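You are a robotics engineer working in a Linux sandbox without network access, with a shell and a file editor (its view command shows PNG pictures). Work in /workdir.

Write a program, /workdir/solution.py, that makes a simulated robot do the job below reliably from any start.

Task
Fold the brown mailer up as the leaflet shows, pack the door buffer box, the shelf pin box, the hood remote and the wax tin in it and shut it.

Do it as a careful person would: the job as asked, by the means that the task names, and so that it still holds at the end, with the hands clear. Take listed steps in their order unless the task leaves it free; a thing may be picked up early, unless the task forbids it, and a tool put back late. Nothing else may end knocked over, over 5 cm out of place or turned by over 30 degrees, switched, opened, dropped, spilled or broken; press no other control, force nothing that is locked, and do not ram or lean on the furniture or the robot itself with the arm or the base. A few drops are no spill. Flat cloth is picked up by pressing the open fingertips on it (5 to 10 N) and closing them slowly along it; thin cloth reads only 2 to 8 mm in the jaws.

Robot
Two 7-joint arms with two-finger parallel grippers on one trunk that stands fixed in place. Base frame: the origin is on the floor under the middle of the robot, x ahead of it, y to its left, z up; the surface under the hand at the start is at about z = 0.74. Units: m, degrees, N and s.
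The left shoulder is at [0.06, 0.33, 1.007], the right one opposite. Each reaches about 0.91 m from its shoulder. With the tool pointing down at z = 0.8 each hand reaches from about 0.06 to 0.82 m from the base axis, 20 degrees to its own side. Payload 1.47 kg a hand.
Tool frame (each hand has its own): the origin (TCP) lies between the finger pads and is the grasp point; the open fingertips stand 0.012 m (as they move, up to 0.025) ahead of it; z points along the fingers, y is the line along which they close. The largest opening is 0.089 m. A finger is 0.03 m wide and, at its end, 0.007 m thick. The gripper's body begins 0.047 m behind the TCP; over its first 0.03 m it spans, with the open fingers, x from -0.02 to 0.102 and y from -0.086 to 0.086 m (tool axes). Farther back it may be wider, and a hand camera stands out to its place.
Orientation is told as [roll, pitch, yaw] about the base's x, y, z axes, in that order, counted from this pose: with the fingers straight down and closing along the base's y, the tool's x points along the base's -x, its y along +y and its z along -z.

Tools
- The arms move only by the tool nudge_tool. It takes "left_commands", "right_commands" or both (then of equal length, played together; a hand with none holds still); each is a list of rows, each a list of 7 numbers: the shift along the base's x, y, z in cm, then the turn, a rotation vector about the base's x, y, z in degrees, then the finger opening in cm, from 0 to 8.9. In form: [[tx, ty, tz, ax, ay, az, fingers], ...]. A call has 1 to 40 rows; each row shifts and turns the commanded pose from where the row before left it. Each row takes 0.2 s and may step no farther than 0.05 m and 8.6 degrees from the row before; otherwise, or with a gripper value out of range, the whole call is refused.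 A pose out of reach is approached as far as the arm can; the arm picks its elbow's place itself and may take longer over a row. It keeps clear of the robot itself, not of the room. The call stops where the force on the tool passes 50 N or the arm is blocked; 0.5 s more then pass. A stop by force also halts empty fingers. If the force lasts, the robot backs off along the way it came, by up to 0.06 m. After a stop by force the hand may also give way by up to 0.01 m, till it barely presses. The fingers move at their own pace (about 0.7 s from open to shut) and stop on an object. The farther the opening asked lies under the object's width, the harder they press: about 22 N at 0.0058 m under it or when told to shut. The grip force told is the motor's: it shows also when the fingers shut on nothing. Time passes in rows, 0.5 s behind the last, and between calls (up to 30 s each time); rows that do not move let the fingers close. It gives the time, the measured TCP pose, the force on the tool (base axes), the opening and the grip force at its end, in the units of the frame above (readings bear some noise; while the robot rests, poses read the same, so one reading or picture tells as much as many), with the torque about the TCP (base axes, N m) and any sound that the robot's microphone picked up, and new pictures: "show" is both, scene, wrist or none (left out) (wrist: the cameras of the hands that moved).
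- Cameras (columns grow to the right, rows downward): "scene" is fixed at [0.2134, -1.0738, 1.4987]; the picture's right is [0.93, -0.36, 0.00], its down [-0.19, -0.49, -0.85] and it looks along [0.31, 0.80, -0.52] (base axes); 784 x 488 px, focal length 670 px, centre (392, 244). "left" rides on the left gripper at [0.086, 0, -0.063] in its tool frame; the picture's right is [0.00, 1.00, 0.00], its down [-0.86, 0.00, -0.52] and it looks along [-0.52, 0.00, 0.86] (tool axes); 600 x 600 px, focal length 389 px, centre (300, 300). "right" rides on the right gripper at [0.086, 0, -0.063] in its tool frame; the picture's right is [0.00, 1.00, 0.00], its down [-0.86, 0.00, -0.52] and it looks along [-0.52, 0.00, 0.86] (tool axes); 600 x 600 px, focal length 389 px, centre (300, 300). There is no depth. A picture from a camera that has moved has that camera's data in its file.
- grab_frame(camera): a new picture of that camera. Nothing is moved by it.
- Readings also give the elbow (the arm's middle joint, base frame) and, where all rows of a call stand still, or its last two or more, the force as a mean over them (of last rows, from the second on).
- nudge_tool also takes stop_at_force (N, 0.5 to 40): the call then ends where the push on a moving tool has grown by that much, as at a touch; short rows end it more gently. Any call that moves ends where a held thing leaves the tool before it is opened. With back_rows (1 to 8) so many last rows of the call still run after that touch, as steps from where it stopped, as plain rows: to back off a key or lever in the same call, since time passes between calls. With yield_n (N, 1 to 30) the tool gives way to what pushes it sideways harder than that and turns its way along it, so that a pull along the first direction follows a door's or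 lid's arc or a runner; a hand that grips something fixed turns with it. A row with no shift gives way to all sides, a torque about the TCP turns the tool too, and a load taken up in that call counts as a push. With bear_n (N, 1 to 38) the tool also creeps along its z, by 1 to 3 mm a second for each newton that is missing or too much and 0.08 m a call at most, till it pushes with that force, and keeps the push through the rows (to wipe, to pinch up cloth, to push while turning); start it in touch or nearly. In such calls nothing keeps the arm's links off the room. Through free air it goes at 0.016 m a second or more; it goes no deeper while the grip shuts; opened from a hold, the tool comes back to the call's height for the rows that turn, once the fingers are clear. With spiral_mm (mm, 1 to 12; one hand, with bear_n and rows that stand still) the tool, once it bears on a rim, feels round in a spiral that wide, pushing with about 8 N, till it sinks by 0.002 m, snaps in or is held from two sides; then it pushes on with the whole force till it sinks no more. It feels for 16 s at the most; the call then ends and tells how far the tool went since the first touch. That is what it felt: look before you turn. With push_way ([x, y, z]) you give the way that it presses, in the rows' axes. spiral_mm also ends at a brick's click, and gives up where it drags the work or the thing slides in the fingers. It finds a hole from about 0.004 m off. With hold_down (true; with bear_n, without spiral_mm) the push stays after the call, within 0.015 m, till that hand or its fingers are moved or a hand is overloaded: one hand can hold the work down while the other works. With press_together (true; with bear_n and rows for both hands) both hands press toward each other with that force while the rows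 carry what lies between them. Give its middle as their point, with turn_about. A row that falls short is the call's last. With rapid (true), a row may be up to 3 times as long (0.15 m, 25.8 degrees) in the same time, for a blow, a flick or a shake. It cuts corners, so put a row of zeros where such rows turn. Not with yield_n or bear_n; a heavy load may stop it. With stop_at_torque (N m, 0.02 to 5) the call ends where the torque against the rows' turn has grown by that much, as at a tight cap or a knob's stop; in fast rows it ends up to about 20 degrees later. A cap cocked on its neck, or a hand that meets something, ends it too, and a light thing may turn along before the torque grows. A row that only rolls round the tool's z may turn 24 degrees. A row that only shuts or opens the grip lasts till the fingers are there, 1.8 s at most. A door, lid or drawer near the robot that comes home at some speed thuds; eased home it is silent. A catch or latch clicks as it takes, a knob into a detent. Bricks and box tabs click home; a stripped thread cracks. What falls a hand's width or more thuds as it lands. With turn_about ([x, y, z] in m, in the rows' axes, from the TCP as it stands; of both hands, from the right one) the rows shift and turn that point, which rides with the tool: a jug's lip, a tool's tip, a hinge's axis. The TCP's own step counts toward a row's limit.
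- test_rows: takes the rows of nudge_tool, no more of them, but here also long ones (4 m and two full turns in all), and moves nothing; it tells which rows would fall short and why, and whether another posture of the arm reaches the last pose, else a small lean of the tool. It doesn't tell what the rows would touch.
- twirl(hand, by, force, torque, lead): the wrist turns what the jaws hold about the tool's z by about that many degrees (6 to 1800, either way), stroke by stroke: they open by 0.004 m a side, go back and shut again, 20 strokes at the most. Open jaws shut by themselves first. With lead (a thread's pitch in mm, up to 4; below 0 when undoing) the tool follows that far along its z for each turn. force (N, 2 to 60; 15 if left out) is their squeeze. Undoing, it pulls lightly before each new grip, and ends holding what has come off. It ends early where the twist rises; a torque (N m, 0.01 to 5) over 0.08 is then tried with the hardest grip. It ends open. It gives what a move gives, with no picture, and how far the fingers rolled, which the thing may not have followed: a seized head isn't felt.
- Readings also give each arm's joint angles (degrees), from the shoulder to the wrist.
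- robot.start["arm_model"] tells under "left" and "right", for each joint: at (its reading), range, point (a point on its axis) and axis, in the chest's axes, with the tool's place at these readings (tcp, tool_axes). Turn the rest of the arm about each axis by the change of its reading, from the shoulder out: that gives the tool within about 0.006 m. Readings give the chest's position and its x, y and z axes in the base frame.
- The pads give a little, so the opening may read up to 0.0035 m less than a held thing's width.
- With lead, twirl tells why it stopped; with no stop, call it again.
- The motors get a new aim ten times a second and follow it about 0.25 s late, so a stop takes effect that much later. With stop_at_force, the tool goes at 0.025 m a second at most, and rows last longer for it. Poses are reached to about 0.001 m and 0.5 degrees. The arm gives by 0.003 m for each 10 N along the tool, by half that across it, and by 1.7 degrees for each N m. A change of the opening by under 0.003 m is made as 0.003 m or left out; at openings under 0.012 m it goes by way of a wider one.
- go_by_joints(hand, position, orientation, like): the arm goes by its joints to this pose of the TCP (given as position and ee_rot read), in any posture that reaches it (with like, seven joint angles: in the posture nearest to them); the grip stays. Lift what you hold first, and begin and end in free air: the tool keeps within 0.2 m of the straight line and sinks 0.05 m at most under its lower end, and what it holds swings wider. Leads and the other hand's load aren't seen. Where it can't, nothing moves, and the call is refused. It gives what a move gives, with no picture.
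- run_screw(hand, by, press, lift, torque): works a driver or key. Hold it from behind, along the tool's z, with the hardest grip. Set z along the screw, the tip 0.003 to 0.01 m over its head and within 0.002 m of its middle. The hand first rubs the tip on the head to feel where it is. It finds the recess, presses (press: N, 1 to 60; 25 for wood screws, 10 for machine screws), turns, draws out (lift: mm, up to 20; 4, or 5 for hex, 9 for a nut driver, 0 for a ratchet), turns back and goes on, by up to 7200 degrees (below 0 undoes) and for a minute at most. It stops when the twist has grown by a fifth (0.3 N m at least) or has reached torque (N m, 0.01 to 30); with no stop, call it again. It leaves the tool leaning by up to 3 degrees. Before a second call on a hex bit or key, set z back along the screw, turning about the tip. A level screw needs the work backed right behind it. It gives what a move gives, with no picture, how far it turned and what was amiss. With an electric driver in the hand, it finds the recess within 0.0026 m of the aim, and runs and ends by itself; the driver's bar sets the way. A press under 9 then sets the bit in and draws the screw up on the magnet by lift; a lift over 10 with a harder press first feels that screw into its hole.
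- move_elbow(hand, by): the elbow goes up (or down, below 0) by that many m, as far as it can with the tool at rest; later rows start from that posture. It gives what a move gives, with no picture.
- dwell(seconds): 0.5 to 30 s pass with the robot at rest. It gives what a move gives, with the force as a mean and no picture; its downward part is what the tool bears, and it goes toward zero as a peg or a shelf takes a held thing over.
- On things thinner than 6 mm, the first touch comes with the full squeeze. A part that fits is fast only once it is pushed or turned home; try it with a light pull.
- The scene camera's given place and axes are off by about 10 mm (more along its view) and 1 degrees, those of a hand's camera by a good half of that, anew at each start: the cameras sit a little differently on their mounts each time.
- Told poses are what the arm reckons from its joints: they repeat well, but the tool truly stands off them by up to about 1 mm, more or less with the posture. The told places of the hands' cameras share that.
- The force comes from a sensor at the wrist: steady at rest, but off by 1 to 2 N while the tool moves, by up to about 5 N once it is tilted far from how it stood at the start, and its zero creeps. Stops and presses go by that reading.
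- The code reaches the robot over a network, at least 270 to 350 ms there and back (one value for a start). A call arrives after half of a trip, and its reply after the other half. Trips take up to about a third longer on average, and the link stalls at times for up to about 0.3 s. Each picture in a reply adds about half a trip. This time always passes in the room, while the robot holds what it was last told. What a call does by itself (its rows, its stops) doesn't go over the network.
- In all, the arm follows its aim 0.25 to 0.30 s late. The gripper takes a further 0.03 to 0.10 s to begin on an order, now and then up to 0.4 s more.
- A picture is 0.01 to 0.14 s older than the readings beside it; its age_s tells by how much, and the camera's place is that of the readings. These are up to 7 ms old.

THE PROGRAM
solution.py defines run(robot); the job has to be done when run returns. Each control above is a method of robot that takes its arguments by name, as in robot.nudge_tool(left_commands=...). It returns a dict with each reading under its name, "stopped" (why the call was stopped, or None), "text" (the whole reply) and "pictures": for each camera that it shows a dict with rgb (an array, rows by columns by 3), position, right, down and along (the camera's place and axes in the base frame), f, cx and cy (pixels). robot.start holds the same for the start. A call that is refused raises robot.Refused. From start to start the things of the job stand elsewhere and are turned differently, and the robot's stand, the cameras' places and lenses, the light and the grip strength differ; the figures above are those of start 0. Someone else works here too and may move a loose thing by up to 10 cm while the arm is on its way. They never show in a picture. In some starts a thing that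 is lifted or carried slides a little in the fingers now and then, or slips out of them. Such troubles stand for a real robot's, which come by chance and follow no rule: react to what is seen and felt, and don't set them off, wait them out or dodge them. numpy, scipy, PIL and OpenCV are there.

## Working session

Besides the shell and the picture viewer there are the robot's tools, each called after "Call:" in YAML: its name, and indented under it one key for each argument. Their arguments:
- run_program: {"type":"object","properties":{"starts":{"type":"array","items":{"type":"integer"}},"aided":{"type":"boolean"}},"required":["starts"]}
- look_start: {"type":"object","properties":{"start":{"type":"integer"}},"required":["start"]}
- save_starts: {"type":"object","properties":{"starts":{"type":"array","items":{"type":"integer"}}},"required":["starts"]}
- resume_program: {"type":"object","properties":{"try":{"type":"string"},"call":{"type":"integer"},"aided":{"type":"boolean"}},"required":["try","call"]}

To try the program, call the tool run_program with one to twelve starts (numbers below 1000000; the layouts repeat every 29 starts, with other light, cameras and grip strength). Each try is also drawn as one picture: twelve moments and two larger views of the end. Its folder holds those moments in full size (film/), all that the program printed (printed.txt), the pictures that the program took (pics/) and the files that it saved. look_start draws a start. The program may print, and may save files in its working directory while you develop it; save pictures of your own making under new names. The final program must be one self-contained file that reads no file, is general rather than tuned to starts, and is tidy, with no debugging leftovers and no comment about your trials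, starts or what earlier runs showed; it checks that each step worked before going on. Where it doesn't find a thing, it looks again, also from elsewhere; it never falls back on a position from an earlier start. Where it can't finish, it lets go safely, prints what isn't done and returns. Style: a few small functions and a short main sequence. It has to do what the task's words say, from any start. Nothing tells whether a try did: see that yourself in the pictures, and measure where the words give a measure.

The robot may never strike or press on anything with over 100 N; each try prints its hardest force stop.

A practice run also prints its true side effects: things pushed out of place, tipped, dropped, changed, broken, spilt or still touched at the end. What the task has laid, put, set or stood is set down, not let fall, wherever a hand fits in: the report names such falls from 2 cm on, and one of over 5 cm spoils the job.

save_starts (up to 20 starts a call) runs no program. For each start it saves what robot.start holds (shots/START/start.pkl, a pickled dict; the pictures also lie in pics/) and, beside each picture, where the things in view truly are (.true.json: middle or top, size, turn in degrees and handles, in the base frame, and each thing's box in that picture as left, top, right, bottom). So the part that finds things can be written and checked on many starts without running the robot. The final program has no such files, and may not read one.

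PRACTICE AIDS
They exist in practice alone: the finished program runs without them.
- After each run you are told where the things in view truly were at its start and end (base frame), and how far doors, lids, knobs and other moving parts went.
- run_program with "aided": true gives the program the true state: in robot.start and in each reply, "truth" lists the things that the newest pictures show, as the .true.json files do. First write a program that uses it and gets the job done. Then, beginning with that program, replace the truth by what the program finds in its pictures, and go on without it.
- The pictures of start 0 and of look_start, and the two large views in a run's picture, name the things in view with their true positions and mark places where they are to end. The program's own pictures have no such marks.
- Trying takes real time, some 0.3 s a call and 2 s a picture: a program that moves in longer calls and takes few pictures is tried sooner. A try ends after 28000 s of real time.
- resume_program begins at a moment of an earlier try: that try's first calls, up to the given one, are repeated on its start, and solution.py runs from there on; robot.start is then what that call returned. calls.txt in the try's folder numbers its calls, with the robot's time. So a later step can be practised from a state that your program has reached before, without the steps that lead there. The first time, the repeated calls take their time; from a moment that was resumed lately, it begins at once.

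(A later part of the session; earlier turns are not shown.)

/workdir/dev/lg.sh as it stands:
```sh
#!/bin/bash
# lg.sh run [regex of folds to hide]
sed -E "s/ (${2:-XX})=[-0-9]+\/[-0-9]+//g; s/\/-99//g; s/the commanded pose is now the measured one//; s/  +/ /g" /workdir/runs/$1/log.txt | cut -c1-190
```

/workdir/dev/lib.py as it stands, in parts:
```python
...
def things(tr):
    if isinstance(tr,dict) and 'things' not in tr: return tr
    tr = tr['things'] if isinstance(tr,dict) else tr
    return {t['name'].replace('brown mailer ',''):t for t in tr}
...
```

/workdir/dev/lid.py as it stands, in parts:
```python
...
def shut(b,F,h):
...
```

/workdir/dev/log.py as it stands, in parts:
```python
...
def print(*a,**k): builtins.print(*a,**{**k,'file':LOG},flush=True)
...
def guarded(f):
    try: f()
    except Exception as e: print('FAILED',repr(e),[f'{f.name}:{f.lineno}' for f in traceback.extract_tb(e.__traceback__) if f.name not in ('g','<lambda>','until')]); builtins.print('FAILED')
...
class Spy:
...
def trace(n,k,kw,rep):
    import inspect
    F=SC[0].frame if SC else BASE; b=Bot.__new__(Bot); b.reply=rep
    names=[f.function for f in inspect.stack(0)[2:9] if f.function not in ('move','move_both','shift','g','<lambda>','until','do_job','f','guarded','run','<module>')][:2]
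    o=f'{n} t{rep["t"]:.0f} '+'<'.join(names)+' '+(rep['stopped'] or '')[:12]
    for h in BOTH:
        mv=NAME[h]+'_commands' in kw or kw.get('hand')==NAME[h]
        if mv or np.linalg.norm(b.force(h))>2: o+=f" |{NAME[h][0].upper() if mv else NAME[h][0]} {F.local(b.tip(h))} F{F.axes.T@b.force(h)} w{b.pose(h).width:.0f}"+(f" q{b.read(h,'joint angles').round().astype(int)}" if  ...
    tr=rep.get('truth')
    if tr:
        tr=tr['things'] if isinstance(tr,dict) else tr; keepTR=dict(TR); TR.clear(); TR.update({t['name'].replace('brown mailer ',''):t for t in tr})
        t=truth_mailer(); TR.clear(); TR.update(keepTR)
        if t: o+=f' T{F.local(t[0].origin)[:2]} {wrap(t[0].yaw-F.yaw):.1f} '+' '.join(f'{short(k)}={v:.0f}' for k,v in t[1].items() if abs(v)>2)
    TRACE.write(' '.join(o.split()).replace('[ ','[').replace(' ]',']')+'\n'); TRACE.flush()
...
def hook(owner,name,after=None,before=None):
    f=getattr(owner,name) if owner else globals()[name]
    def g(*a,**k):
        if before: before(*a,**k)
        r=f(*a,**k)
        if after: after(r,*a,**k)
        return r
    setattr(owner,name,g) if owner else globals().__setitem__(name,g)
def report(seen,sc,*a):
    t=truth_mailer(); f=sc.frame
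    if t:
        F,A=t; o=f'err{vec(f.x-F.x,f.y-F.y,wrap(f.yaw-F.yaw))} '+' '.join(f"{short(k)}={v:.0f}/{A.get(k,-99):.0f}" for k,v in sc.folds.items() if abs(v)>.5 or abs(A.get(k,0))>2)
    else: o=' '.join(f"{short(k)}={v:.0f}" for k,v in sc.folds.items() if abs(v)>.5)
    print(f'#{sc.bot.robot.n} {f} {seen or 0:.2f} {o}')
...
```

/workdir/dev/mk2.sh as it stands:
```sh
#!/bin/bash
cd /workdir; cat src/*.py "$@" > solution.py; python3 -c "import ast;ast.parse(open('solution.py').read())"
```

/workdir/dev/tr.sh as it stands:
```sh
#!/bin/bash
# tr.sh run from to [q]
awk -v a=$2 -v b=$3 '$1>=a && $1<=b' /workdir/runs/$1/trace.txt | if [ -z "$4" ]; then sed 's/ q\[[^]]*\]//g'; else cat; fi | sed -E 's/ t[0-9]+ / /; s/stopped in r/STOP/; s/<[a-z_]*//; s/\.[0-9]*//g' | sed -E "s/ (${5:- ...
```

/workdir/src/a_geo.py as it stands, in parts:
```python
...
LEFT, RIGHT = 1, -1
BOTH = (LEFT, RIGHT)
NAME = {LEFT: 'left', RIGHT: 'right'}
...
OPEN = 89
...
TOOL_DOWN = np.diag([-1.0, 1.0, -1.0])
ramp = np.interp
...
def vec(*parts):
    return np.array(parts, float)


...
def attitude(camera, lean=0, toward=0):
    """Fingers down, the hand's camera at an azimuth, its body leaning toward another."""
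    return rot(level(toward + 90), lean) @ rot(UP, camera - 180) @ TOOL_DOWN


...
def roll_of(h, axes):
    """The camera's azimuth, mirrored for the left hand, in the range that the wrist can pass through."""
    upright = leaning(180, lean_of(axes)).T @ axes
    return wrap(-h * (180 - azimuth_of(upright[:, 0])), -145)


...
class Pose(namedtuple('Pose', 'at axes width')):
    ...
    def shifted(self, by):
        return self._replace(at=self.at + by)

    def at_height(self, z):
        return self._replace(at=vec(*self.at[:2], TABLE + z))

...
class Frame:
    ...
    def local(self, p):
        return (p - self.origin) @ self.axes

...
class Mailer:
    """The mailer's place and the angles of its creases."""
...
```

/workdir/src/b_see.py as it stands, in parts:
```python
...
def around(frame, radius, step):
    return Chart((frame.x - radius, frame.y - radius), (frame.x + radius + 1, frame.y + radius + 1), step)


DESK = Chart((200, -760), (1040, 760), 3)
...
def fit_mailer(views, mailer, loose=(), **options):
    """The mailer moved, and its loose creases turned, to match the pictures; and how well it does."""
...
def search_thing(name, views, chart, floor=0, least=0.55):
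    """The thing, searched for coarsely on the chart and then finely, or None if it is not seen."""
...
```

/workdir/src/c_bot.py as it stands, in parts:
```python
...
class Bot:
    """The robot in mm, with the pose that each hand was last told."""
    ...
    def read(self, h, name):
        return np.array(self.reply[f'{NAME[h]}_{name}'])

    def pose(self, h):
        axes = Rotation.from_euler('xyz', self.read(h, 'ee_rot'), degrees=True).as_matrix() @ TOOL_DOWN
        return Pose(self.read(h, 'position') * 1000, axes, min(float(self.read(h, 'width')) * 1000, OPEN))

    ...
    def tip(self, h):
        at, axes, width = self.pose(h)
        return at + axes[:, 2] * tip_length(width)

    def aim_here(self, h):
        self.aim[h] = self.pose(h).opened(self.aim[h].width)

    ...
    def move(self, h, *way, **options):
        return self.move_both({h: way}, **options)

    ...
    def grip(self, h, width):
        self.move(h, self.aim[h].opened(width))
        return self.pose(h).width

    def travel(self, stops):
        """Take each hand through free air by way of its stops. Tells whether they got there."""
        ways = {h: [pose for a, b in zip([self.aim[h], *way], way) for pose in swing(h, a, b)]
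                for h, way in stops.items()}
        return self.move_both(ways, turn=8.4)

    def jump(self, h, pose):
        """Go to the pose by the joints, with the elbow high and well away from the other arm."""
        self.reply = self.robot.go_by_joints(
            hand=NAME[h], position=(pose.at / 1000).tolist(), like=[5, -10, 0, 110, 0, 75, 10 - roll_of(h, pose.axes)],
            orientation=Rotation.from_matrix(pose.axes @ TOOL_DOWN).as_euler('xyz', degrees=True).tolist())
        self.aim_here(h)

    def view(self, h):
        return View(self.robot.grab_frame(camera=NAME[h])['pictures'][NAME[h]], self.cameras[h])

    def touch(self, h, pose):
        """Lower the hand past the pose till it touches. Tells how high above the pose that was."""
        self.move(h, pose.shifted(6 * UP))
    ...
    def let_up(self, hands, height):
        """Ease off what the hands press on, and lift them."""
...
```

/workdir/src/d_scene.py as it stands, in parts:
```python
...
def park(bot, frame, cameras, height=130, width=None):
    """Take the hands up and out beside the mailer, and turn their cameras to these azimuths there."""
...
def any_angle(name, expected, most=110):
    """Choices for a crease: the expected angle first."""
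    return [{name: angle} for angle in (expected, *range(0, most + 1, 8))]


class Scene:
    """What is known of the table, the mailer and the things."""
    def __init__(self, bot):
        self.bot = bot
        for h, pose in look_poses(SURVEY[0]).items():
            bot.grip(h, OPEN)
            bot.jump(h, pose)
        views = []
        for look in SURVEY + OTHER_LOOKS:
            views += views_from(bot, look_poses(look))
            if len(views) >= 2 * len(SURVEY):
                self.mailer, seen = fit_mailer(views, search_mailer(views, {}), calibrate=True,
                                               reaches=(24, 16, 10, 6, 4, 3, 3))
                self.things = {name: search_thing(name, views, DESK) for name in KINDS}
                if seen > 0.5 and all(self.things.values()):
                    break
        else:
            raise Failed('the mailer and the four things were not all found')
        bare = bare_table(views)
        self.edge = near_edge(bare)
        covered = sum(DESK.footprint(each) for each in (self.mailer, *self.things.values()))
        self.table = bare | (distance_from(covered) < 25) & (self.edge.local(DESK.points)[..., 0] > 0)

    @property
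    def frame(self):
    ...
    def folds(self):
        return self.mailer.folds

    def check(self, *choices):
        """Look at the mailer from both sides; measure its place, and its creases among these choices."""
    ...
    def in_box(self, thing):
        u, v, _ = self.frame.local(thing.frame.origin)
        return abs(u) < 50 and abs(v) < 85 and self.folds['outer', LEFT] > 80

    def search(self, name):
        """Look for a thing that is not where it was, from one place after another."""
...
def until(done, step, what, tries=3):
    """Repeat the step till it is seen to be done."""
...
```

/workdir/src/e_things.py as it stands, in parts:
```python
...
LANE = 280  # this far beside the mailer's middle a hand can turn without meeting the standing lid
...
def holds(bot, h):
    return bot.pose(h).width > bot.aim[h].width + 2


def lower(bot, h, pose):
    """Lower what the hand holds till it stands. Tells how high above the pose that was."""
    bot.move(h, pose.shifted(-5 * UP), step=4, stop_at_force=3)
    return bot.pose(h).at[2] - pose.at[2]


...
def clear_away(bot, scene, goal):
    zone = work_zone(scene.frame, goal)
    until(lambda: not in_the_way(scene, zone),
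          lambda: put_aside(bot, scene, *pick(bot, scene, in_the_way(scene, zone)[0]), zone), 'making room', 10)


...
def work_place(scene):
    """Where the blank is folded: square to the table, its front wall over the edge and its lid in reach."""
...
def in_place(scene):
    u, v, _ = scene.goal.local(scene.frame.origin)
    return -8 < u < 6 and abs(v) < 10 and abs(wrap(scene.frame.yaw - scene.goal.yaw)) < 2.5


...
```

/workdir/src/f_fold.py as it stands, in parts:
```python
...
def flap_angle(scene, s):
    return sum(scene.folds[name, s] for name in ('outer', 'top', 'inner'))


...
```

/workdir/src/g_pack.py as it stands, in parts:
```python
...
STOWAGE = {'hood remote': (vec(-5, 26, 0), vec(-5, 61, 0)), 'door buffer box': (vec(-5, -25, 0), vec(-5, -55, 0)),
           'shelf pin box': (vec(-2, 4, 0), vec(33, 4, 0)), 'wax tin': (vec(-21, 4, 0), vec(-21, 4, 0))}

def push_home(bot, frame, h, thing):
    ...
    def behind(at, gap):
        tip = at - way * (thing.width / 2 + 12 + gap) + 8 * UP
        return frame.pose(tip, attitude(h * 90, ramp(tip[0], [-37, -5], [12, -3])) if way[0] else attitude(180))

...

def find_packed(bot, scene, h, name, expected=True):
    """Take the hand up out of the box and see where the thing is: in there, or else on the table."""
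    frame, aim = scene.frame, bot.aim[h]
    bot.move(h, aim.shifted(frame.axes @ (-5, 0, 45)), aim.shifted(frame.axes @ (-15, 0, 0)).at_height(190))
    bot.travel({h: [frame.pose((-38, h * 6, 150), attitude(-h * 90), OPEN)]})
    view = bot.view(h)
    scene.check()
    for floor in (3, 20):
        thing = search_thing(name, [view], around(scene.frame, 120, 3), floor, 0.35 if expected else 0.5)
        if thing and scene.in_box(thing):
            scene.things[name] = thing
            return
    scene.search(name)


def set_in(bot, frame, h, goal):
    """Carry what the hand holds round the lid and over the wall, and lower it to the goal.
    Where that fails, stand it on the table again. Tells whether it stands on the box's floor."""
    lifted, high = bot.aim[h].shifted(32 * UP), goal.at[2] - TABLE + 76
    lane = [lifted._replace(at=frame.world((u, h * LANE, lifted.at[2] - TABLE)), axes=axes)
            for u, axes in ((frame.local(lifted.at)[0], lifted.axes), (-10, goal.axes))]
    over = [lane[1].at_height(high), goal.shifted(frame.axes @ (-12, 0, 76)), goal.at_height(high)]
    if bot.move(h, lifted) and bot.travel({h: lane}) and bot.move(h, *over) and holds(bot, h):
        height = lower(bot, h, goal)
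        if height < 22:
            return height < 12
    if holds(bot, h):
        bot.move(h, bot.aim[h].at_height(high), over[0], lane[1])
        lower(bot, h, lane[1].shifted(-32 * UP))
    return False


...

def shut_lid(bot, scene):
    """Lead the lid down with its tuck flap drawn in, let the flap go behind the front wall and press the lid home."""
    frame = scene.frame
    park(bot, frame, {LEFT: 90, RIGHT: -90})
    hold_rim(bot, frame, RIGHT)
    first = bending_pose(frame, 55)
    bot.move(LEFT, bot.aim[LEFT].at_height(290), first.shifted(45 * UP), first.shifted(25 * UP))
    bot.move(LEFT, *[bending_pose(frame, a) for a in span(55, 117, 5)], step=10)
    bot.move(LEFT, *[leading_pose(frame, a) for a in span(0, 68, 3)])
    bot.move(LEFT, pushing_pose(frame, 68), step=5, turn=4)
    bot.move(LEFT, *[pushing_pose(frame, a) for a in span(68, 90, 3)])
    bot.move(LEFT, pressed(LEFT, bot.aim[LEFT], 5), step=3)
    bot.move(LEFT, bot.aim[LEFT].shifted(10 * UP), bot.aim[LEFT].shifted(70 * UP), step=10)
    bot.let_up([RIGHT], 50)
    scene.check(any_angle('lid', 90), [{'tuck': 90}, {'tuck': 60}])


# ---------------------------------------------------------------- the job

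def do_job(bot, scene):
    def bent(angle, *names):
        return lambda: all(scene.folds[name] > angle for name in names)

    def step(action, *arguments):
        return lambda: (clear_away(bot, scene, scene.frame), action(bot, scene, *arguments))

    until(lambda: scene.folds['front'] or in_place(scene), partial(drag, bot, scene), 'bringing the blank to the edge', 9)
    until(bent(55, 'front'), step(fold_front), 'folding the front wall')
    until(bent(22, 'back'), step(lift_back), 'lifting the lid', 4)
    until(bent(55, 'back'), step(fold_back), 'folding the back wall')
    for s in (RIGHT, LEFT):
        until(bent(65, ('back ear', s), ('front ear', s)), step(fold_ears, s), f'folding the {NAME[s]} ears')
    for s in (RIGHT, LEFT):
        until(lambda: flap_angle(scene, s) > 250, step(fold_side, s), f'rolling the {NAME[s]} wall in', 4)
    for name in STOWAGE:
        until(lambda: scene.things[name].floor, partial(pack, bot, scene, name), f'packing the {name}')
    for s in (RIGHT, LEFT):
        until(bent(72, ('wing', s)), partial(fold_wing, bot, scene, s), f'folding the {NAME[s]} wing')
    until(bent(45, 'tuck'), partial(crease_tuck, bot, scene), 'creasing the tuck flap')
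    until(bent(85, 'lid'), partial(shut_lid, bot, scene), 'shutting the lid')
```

```bash
cd /workdir && dev/tr.sh 060_start29 36 40 q 'f|b|[a-z]+[LR]'; dev/tr.sh 060_start29 83 92 q 'f|[a-z]+[LR]';  dev/tr.sh 059_start29 62 71 "" 'f|[a-z]+[LR]'; sed -n 30,45p dev/clear.py; cat dev/pack.py
```

```text
36 grip |R [147 -350 3] F[0 0 1] w43 q[-6 35 -3 103 3 42 61] T[-0 -0] 0
37 set_in |R [146 -350 34] F[0 -0 0] w43 q[-6 32 -4 102 3 46 61] T[-0 -0] 0
38 travel STOP |R [103 -280 33] F[0 0 0] w36 q[-11 24 9 115 -6 41 5] T[-0 -0] 0
39 grip |R [103 -280 36] F[0 0 0] w49 q[-11 24 9 115 -6 41 6] T[-0 -0] 0
40 find_packed |R [88 -280 167] F[0 -0 0] w49 q[-12 10 10 111 -2 59 3] T[-0 -0] 0
83 set_in |L [162 338 38] F[0 -0 -0] w39 q[5 36 -1 95 0 49 56] T[-0 -1] 0 b=89
84 travel |L [-10 280 37] F[0 0 -0] w39 q[21 10 -7 135 2 35 103] T[-0 -1] 0 b=89
85 set_in |L [-2 3 83] F[-0 -0 -0] w39 q[39 29 3 98 -2 53 133] T[6 -1] 1 b=89
86 lower STOP |L [-2 3 11] F[-0 0 0] w39 q[39 36 2 100 -2 44 133] T[9 -2] 1 b=89
87 grip |L [-2 3 11] F[0 -0 -0] w44 q[39 36 2 100 -2 44 133] T[9 -2] 1 b=88
88 carry_in |L [-2 3 42] F[-0 -0 0] w45 q[39 32 2 100 -1 48 133] T[10 -2] 1 b=89
89 push_home |L [-37 4 36] F[0 -0 -0] w0 q[36 35 6 95 5 58 128] T[9 -2] 0 b=89
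90 push_home |L [-36 3 9] F[1 -0 0] w0 q[36 38 6 95 5 56 128] T[9 -2] 0 b=89
91 push_home |L [-6 4 8] F[0 -0 -0] w0 q[42 34 0 104 -3 41 135] T[9 -2] 0 b=89
92 find_packed |L [-22 4 165] F[0 -0 -0] w0 q[43 19 0 99 -2 60 135] T[9 -2] 1 b=89
62 set_in |L [146 352 38] F[0 -0 -0] w39 T[-0 -0] 0 b=89
63 travel |L [-10 279 37] F[0 -0 -0] w39 T[-0 -0] 0 b=89
64 set_in |L [-2 4 84] F[-0 -0 -0] w39 T[8 -2] 2 b=89
65 lower STOP |L [-1 3 8] F[0 -0 0] w39 T[9 -2] 2 b=89
66 grip |L [-1 4 10] F[0 0 1] w44 T[9 -1] 2 b=88
67 carry_in |L [-2 3 39] F[-0 -0 -0] w44 T[10 -1] 2 b=89
68 push_home |L [-37 5 35] F[0 -0 -0] w0 T[9 -1] 2 b=89
69 push_home |L [-37 5 8] F[0 -0 1] w0 T[9 -1] 2 b=89
70 push_home |L [0 3 8] F[-0 -0 -0] w0 T[29 -3] 4 b=89
71 push_home |L [-7 3 8] F[0 -0 -0] w0 T[29 -3] 4 b=89
def loft(secs,d=4):
    out=[]
    for (z0,*a),(z1,*b) in zip(secs,secs[1:]):
        for t in np.linspace(0,1,int(abs(z1-z0)/d)+2):
            x0,x1,y0,y1=np.array(a)*(1-t)+np.array(b)*t; z=z0+(z1-z0)*t
            xs=np.linspace(x0,x1,int(abs(x1-x0)/d)+2); ys=np.linspace(y0,y1,int(abs(y1-y0)/d)+2)
            out+=[(x,y,z) for x in xs for y in ys if t in(0,1) or x in(x0,x1) or y in(y0,y1)]
    return np.array(out)
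def tube(a,b,r,d=5):
    a,b=np.array(a,float),np.array(b,float); n=(b-a)/np.linalg.norm(b-a); u=np.cross(n,[.3,1,.1]); u/=np.linalg.norm(u); v=np.cross(n,u)
    return np.array([p+r*(u*np.cos(t)+v*np.sin(t)) for p in np.linspace(a,b,int(np.linalg.norm(b-a)/d)+2) for t in np.arange(0,6.28,d/r)])
cam=loft([(-14,-15,15,-16,16),(14,-15,15,-16,16)])@rot('y',-31).T+[89,0,-68]
FIX={'body':np.r_[loft([(-47,-20,20,-46,46),(-77,-24,24,-50,50),(-125,-36,36,-45,45)],6),tube((0,0,-125),(0,0,-270),39,8)],'block':loft([(-85,-59,-35,-16,16),(-127,-59,-35,-16,16)],6),'cam':np.r_[cam,tube((35,0,-122),(85,0,-78),6)]}
from functools import lru_cache
@lru_cache(None)
def hand(w):
W0=Frame(0,0,0)
ITEMS={'door buffer box':(-1,44,(-5,-26),180,(0,-30)),'hood remote':(-1,36,(-5,26),180,(0,34)),'shelf pin box':(1,40,(-2,4),90,(35,0)),'wax tin':(1,48,(-20,4),180,None)}
def wrap(a,lo=-180): return (a-lo)%360+lo
def swing(b,h,pts,cam,w=None):
    """through these TCP points, the camera going round the free way"""
    m0,m1=roll_of(b,h,W0),wrap(-h*cam,-145); P=np.array([b.cmd[h][0],*pts]); s=np.r_[0,np.cumsum(np.linalg.norm(np.diff(P,axis=0),axis=1)+1e-3)]; s/=s[-1]
    return [(np.array([I(k,s,P[:,i]) for i in range(3)]),att(-h*(m0+(m1-m0)*k)),w) for k in np.unique(np.r_[s,np.linspace(0,1,int(abs(m1-m0)/90)+2)])[1:]]
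def pack(b,F,name,c,yaw):
    h,w,(u,v),cam,push=ITEMS[name]; tz=8 if cam==90 else 4; gate=F.P((-50,h*270,130))
    for i in range(2):
        m=wrap(-h*yaw,-145); m=min((x for x in (m-180,m,m+180) if -60<x<185),key=lambda x:abs(x-100))
        b.mv(h,*swing(b,h,[gate]*(1-i)+[W0.P((*c,110-50*i))],-h*m,89),turn=8.4); b.pic(h); t=things(b.truth)[name]; c=np.array(t['centre'][:2])*1000
    A=att(-h*m); G=W0.pose((*c,tz),A,w)
    b.mv(h,(G[0]+UP*35,A,None),(G[0],A,w+30)); b.mv(h,(None,None,w-6)); b.rep(W0,'grip',(h,),q=True)
    b.mv(h,b.shifted(h,(0,0,110)))
    A=att(cam); G=F.pose((u,v,tz+3),A,w)
    b.mv(h,*swing(b,h,[gate,F.P((-50,h*120,130)),G[0]+F.R@[-15,0,100]],cam+F.yaw),turn=8.4); b.rep(F,'over',(h,),q=True)
    b.mv(h,(G[0]+UP*70,G[1],None),(G[0]+UP*8,G[1],None))
    b.mv(h,(G[0]-UP*2,G[1],None),step=3,stop_at_force=3); b.rep(F,'down',(h,))
    b.mv(h,(None,None,w+5)); b.mv(h,b.shifted(h,(0,0,30)))
    if push is not None:
        d=np.array([*push,0.0]); n=d/np.linalg.norm(d); p=np.array([u,v,8.0])-n*(w/2+12)
        if cam==90: A=att(cam,4,180)
        b.mv(h,F.pose(p-6*n+[0,0,28],A)); b.mv(h,F.pose(p-6*n,A),step=10); b.rep(F,'beside',(h,)); b.mv(h,F.pose(p+d,A),step=10); b.rep(F,'pushed',(h,))
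        b.mv(h,F.pose(p+d-8*n,A))
    b.mv(h,b.shifted(h,(-8,0,50)),b.shifted(h,(-25,0,110)))
    b.pic(h); t=things(b.truth); print(name,[(k[0],F.inv(np.array(t[k]['centre'])*1000),t[k]['yaw'],t[k]['tilt']) for k in ITEMS if k in t]); b.ang((h,),only=('fw','l'))
```

```bash
cd /workdir && python3 - <<'E'
p='/workdir/src/g_pack.py'; s=open(p).read()
s=s.replace("'shelf pin box': (vec(-2, 4, 0)","'shelf pin box': (vec(-11, 4, 0)").replace("ramp(tip[0], [-37, -5], [12, -3])","ramp(tip[0], [-44, -5], [12, -3])")
s=s.replace("goal.shifted(frame.axes @ (-12, 0, 76))","goal.shifted(frame.axes @ (-10, 0, 76))")
a=s.index('def find_packed'); b=s.index('def set_in')
s=s[:a]+'''def find_packed(bot, scene, h, name, expected=True):
    """Take the hand up and see where the thing is: in the box, or else on the table."""
    frame, aim, views = scene.frame, bot.aim[h], []
    bot.move(h, aim.shifted(frame.axes @ (-5, 0, 45)), aim.shifted(frame.axes @ (-15, 0, 0)).at_height(190))
    if abs(frame.local(aim.at)[1]) < LANE - 30:
        bot.travel({h: [frame.pose((-38, h * 6, 150), attitude(-h * 90), OPEN)]})
        views.append(bot.view(h))
        scene.check()
    for floor in (3, 20) if views else ():
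        thing = search_thing(name, views, around(scene.frame, 120, 3), floor, 0.35 if expected else 0.5)
        if thing and scene.in_box(thing):
            scene.things[name] = thing
            return
    scene.search(name)


'''+s[b:]
s=s.replace('''    scene.check(any_angle('lid', 90), [{'tuck': 90}, {'tuck': 60}])
''','''    check_lid(bot, scene)
''').replace('''def shut_lid(''','''def check_lid(bot, scene):
    """A lid that is nearly shut is measured from behind, where its front edge shows against the table."""
    scene.check(any_angle('lid', 90), [{'tuck': 90}, {'tuck': 60}])
    if scene.folds['lid'] > 70:
        bot.travel({RIGHT: [scene.frame.pose((50, 0, 160), attitude(0), OPEN)]})
        mailer = Mailer(scene.frame, {**scene.folds, 'lid': 85, ('wing', LEFT): 90, ('wing', RIGHT): 90})
        scene.mailer, _ = fit_mailer([bot.view(RIGHT)], mailer, ['lid'])
        park(bot, scene.frame, {RIGHT: -90}, 250)


def shut_lid(''')
a=s.index('# ---------------------------------------------------------------- the job')
s=s[:a]+'''# ---------------------------------------------------------------- the job

def the_steps(bot, scene):
    """In the leaflet's order: what is to be done, how it is seen to be done, and how it is done."""
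    def bent(angle, *names):
        return lambda: all(scene.folds[name] > angle for name in names)

    def with_room(action, *side):
        return lambda: (clear_away(bot, scene, scene.frame), action(bot, scene, *side))

    yield 'bringing the blank to the edge', lambda: scene.folds['front'] or in_place(scene), partial(drag, bot, scene), 9
    yield 'folding the front wall', bent(55, 'front'), with_room(fold_front), 3
    yield 'lifting the lid', bent(22, 'back'), with_room(lift_back), 4
    yield 'folding the back wall', bent(55, 'back'), with_room(fold_back), 3
    for s in (RIGHT, LEFT):
        yield f'folding the {NAME[s]} ears', bent(62, ('back ear', s), ('front ear', s)), with_room(fold_ears, s), 3
    for s in (RIGHT, LEFT):
        yield f'rolling the {NAME[s]} wall in', lambda s=s: flap_angle(scene, s) > 250, with_room(fold_side, s), 4
    for name in STOWAGE:
        yield f'packing the {name}', lambda name=name: scene.things[name].floor, partial(pack, bot, scene, name), 2
    for s in (RIGHT, LEFT):
        yield f'folding the {NAME[s]} wing', bent(66, ('wing', s)), partial(fold_wing, bot, scene, s), 3
    yield 'creasing the tuck flap', bent(40, 'tuck'), partial(crease_tuck, bot, scene), 3
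    yield 'shutting the lid', bent(87, 'lid'), partial(shut_lid, bot, scene), 3


def let_go(bot):
    """Set down whatever a hand holds, and take both hands up."""
    for h in BOTH:
        if bot.aim[h].width and holds(bot, h):
            lower(bot, h, bot.aim[h].at_height(28))
            bot.grip(h, bot.pose(h).width + 8)
    bot.let_up(BOTH, 80)


def run(robot):
    bot, steps = Bot(robot), [('the whole job',)]
    try:
        steps = list(the_steps(bot, Scene(bot)))
        while steps:
            what, done, action, tries = steps[0]
            until(done, action, what, tries)
            steps.pop(0)
        print('The mailer is folded, packed and shut.')
    except (Failed, robot.Refused) as trouble:
        print(f'Stopped: {trouble}. Not done:', ', '.join(step[0] for step in steps))
        let_go(bot)
'''
open(p,'w').write(s)

p='/workdir/src/d_scene.py'; s=open(p).read()
s=s.replace('''(self.edge.local(DESK.points)[..., 0] > 0)
''','''(self.edge.local(DESK.points)[..., 0] > 0)
        self.goal = work_place(self)
''')
open(p,'w').write(s)

p='/workdir/src/c_bot.py'; s=open(p).read()
a=s.index('    def jump('); b=s.index('    def view(')
s=s[:a]+'''    def jump(self, h, pose):
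        """Go to the pose by the joints, with the elbow high and well away from the other arm."""
        angles = Rotation.from_matrix(pose.axes @ TOOL_DOWN).as_euler('xyz', degrees=True)
        like = [5, -10, 0, 110, 0, 75, 10 - roll_of(h, pose.axes)]
        try:
            self.reply = self.robot.go_by_joints(hand=NAME[h], position=(pose.at / 1000).tolist(),
                                                 orientation=angles.tolist(), like=like)
            self.aim_here(h)
        except self.robot.Refused:
            self.travel({h: [pose]})

'''+s[b:]
open(p,'w').write(s)

p='/workdir/dev/log.py'; s=open(p).read()
s+='''hook(None,'check_lid',lambda r,b,sc:report(0,sc))
def do_job(bot,scene):
    for what,done,action,tries in the_steps(bot,scene): until(done,action,what,tries)
'''
s=s.replace("'do_job','f',","'do_job','f','with_room',")
open(p,'w').write(s)
E
cat > dev/e.py <<'E'
def run(robot):
    bot=Bot(Spy(robot))
    def f():
        do_job(bot,Scene(bot)); builtins.print('DONE')
    guarded(f)
E
dev/mk2.sh dev/log.py dev/e.py
```

```text
(no output)
```

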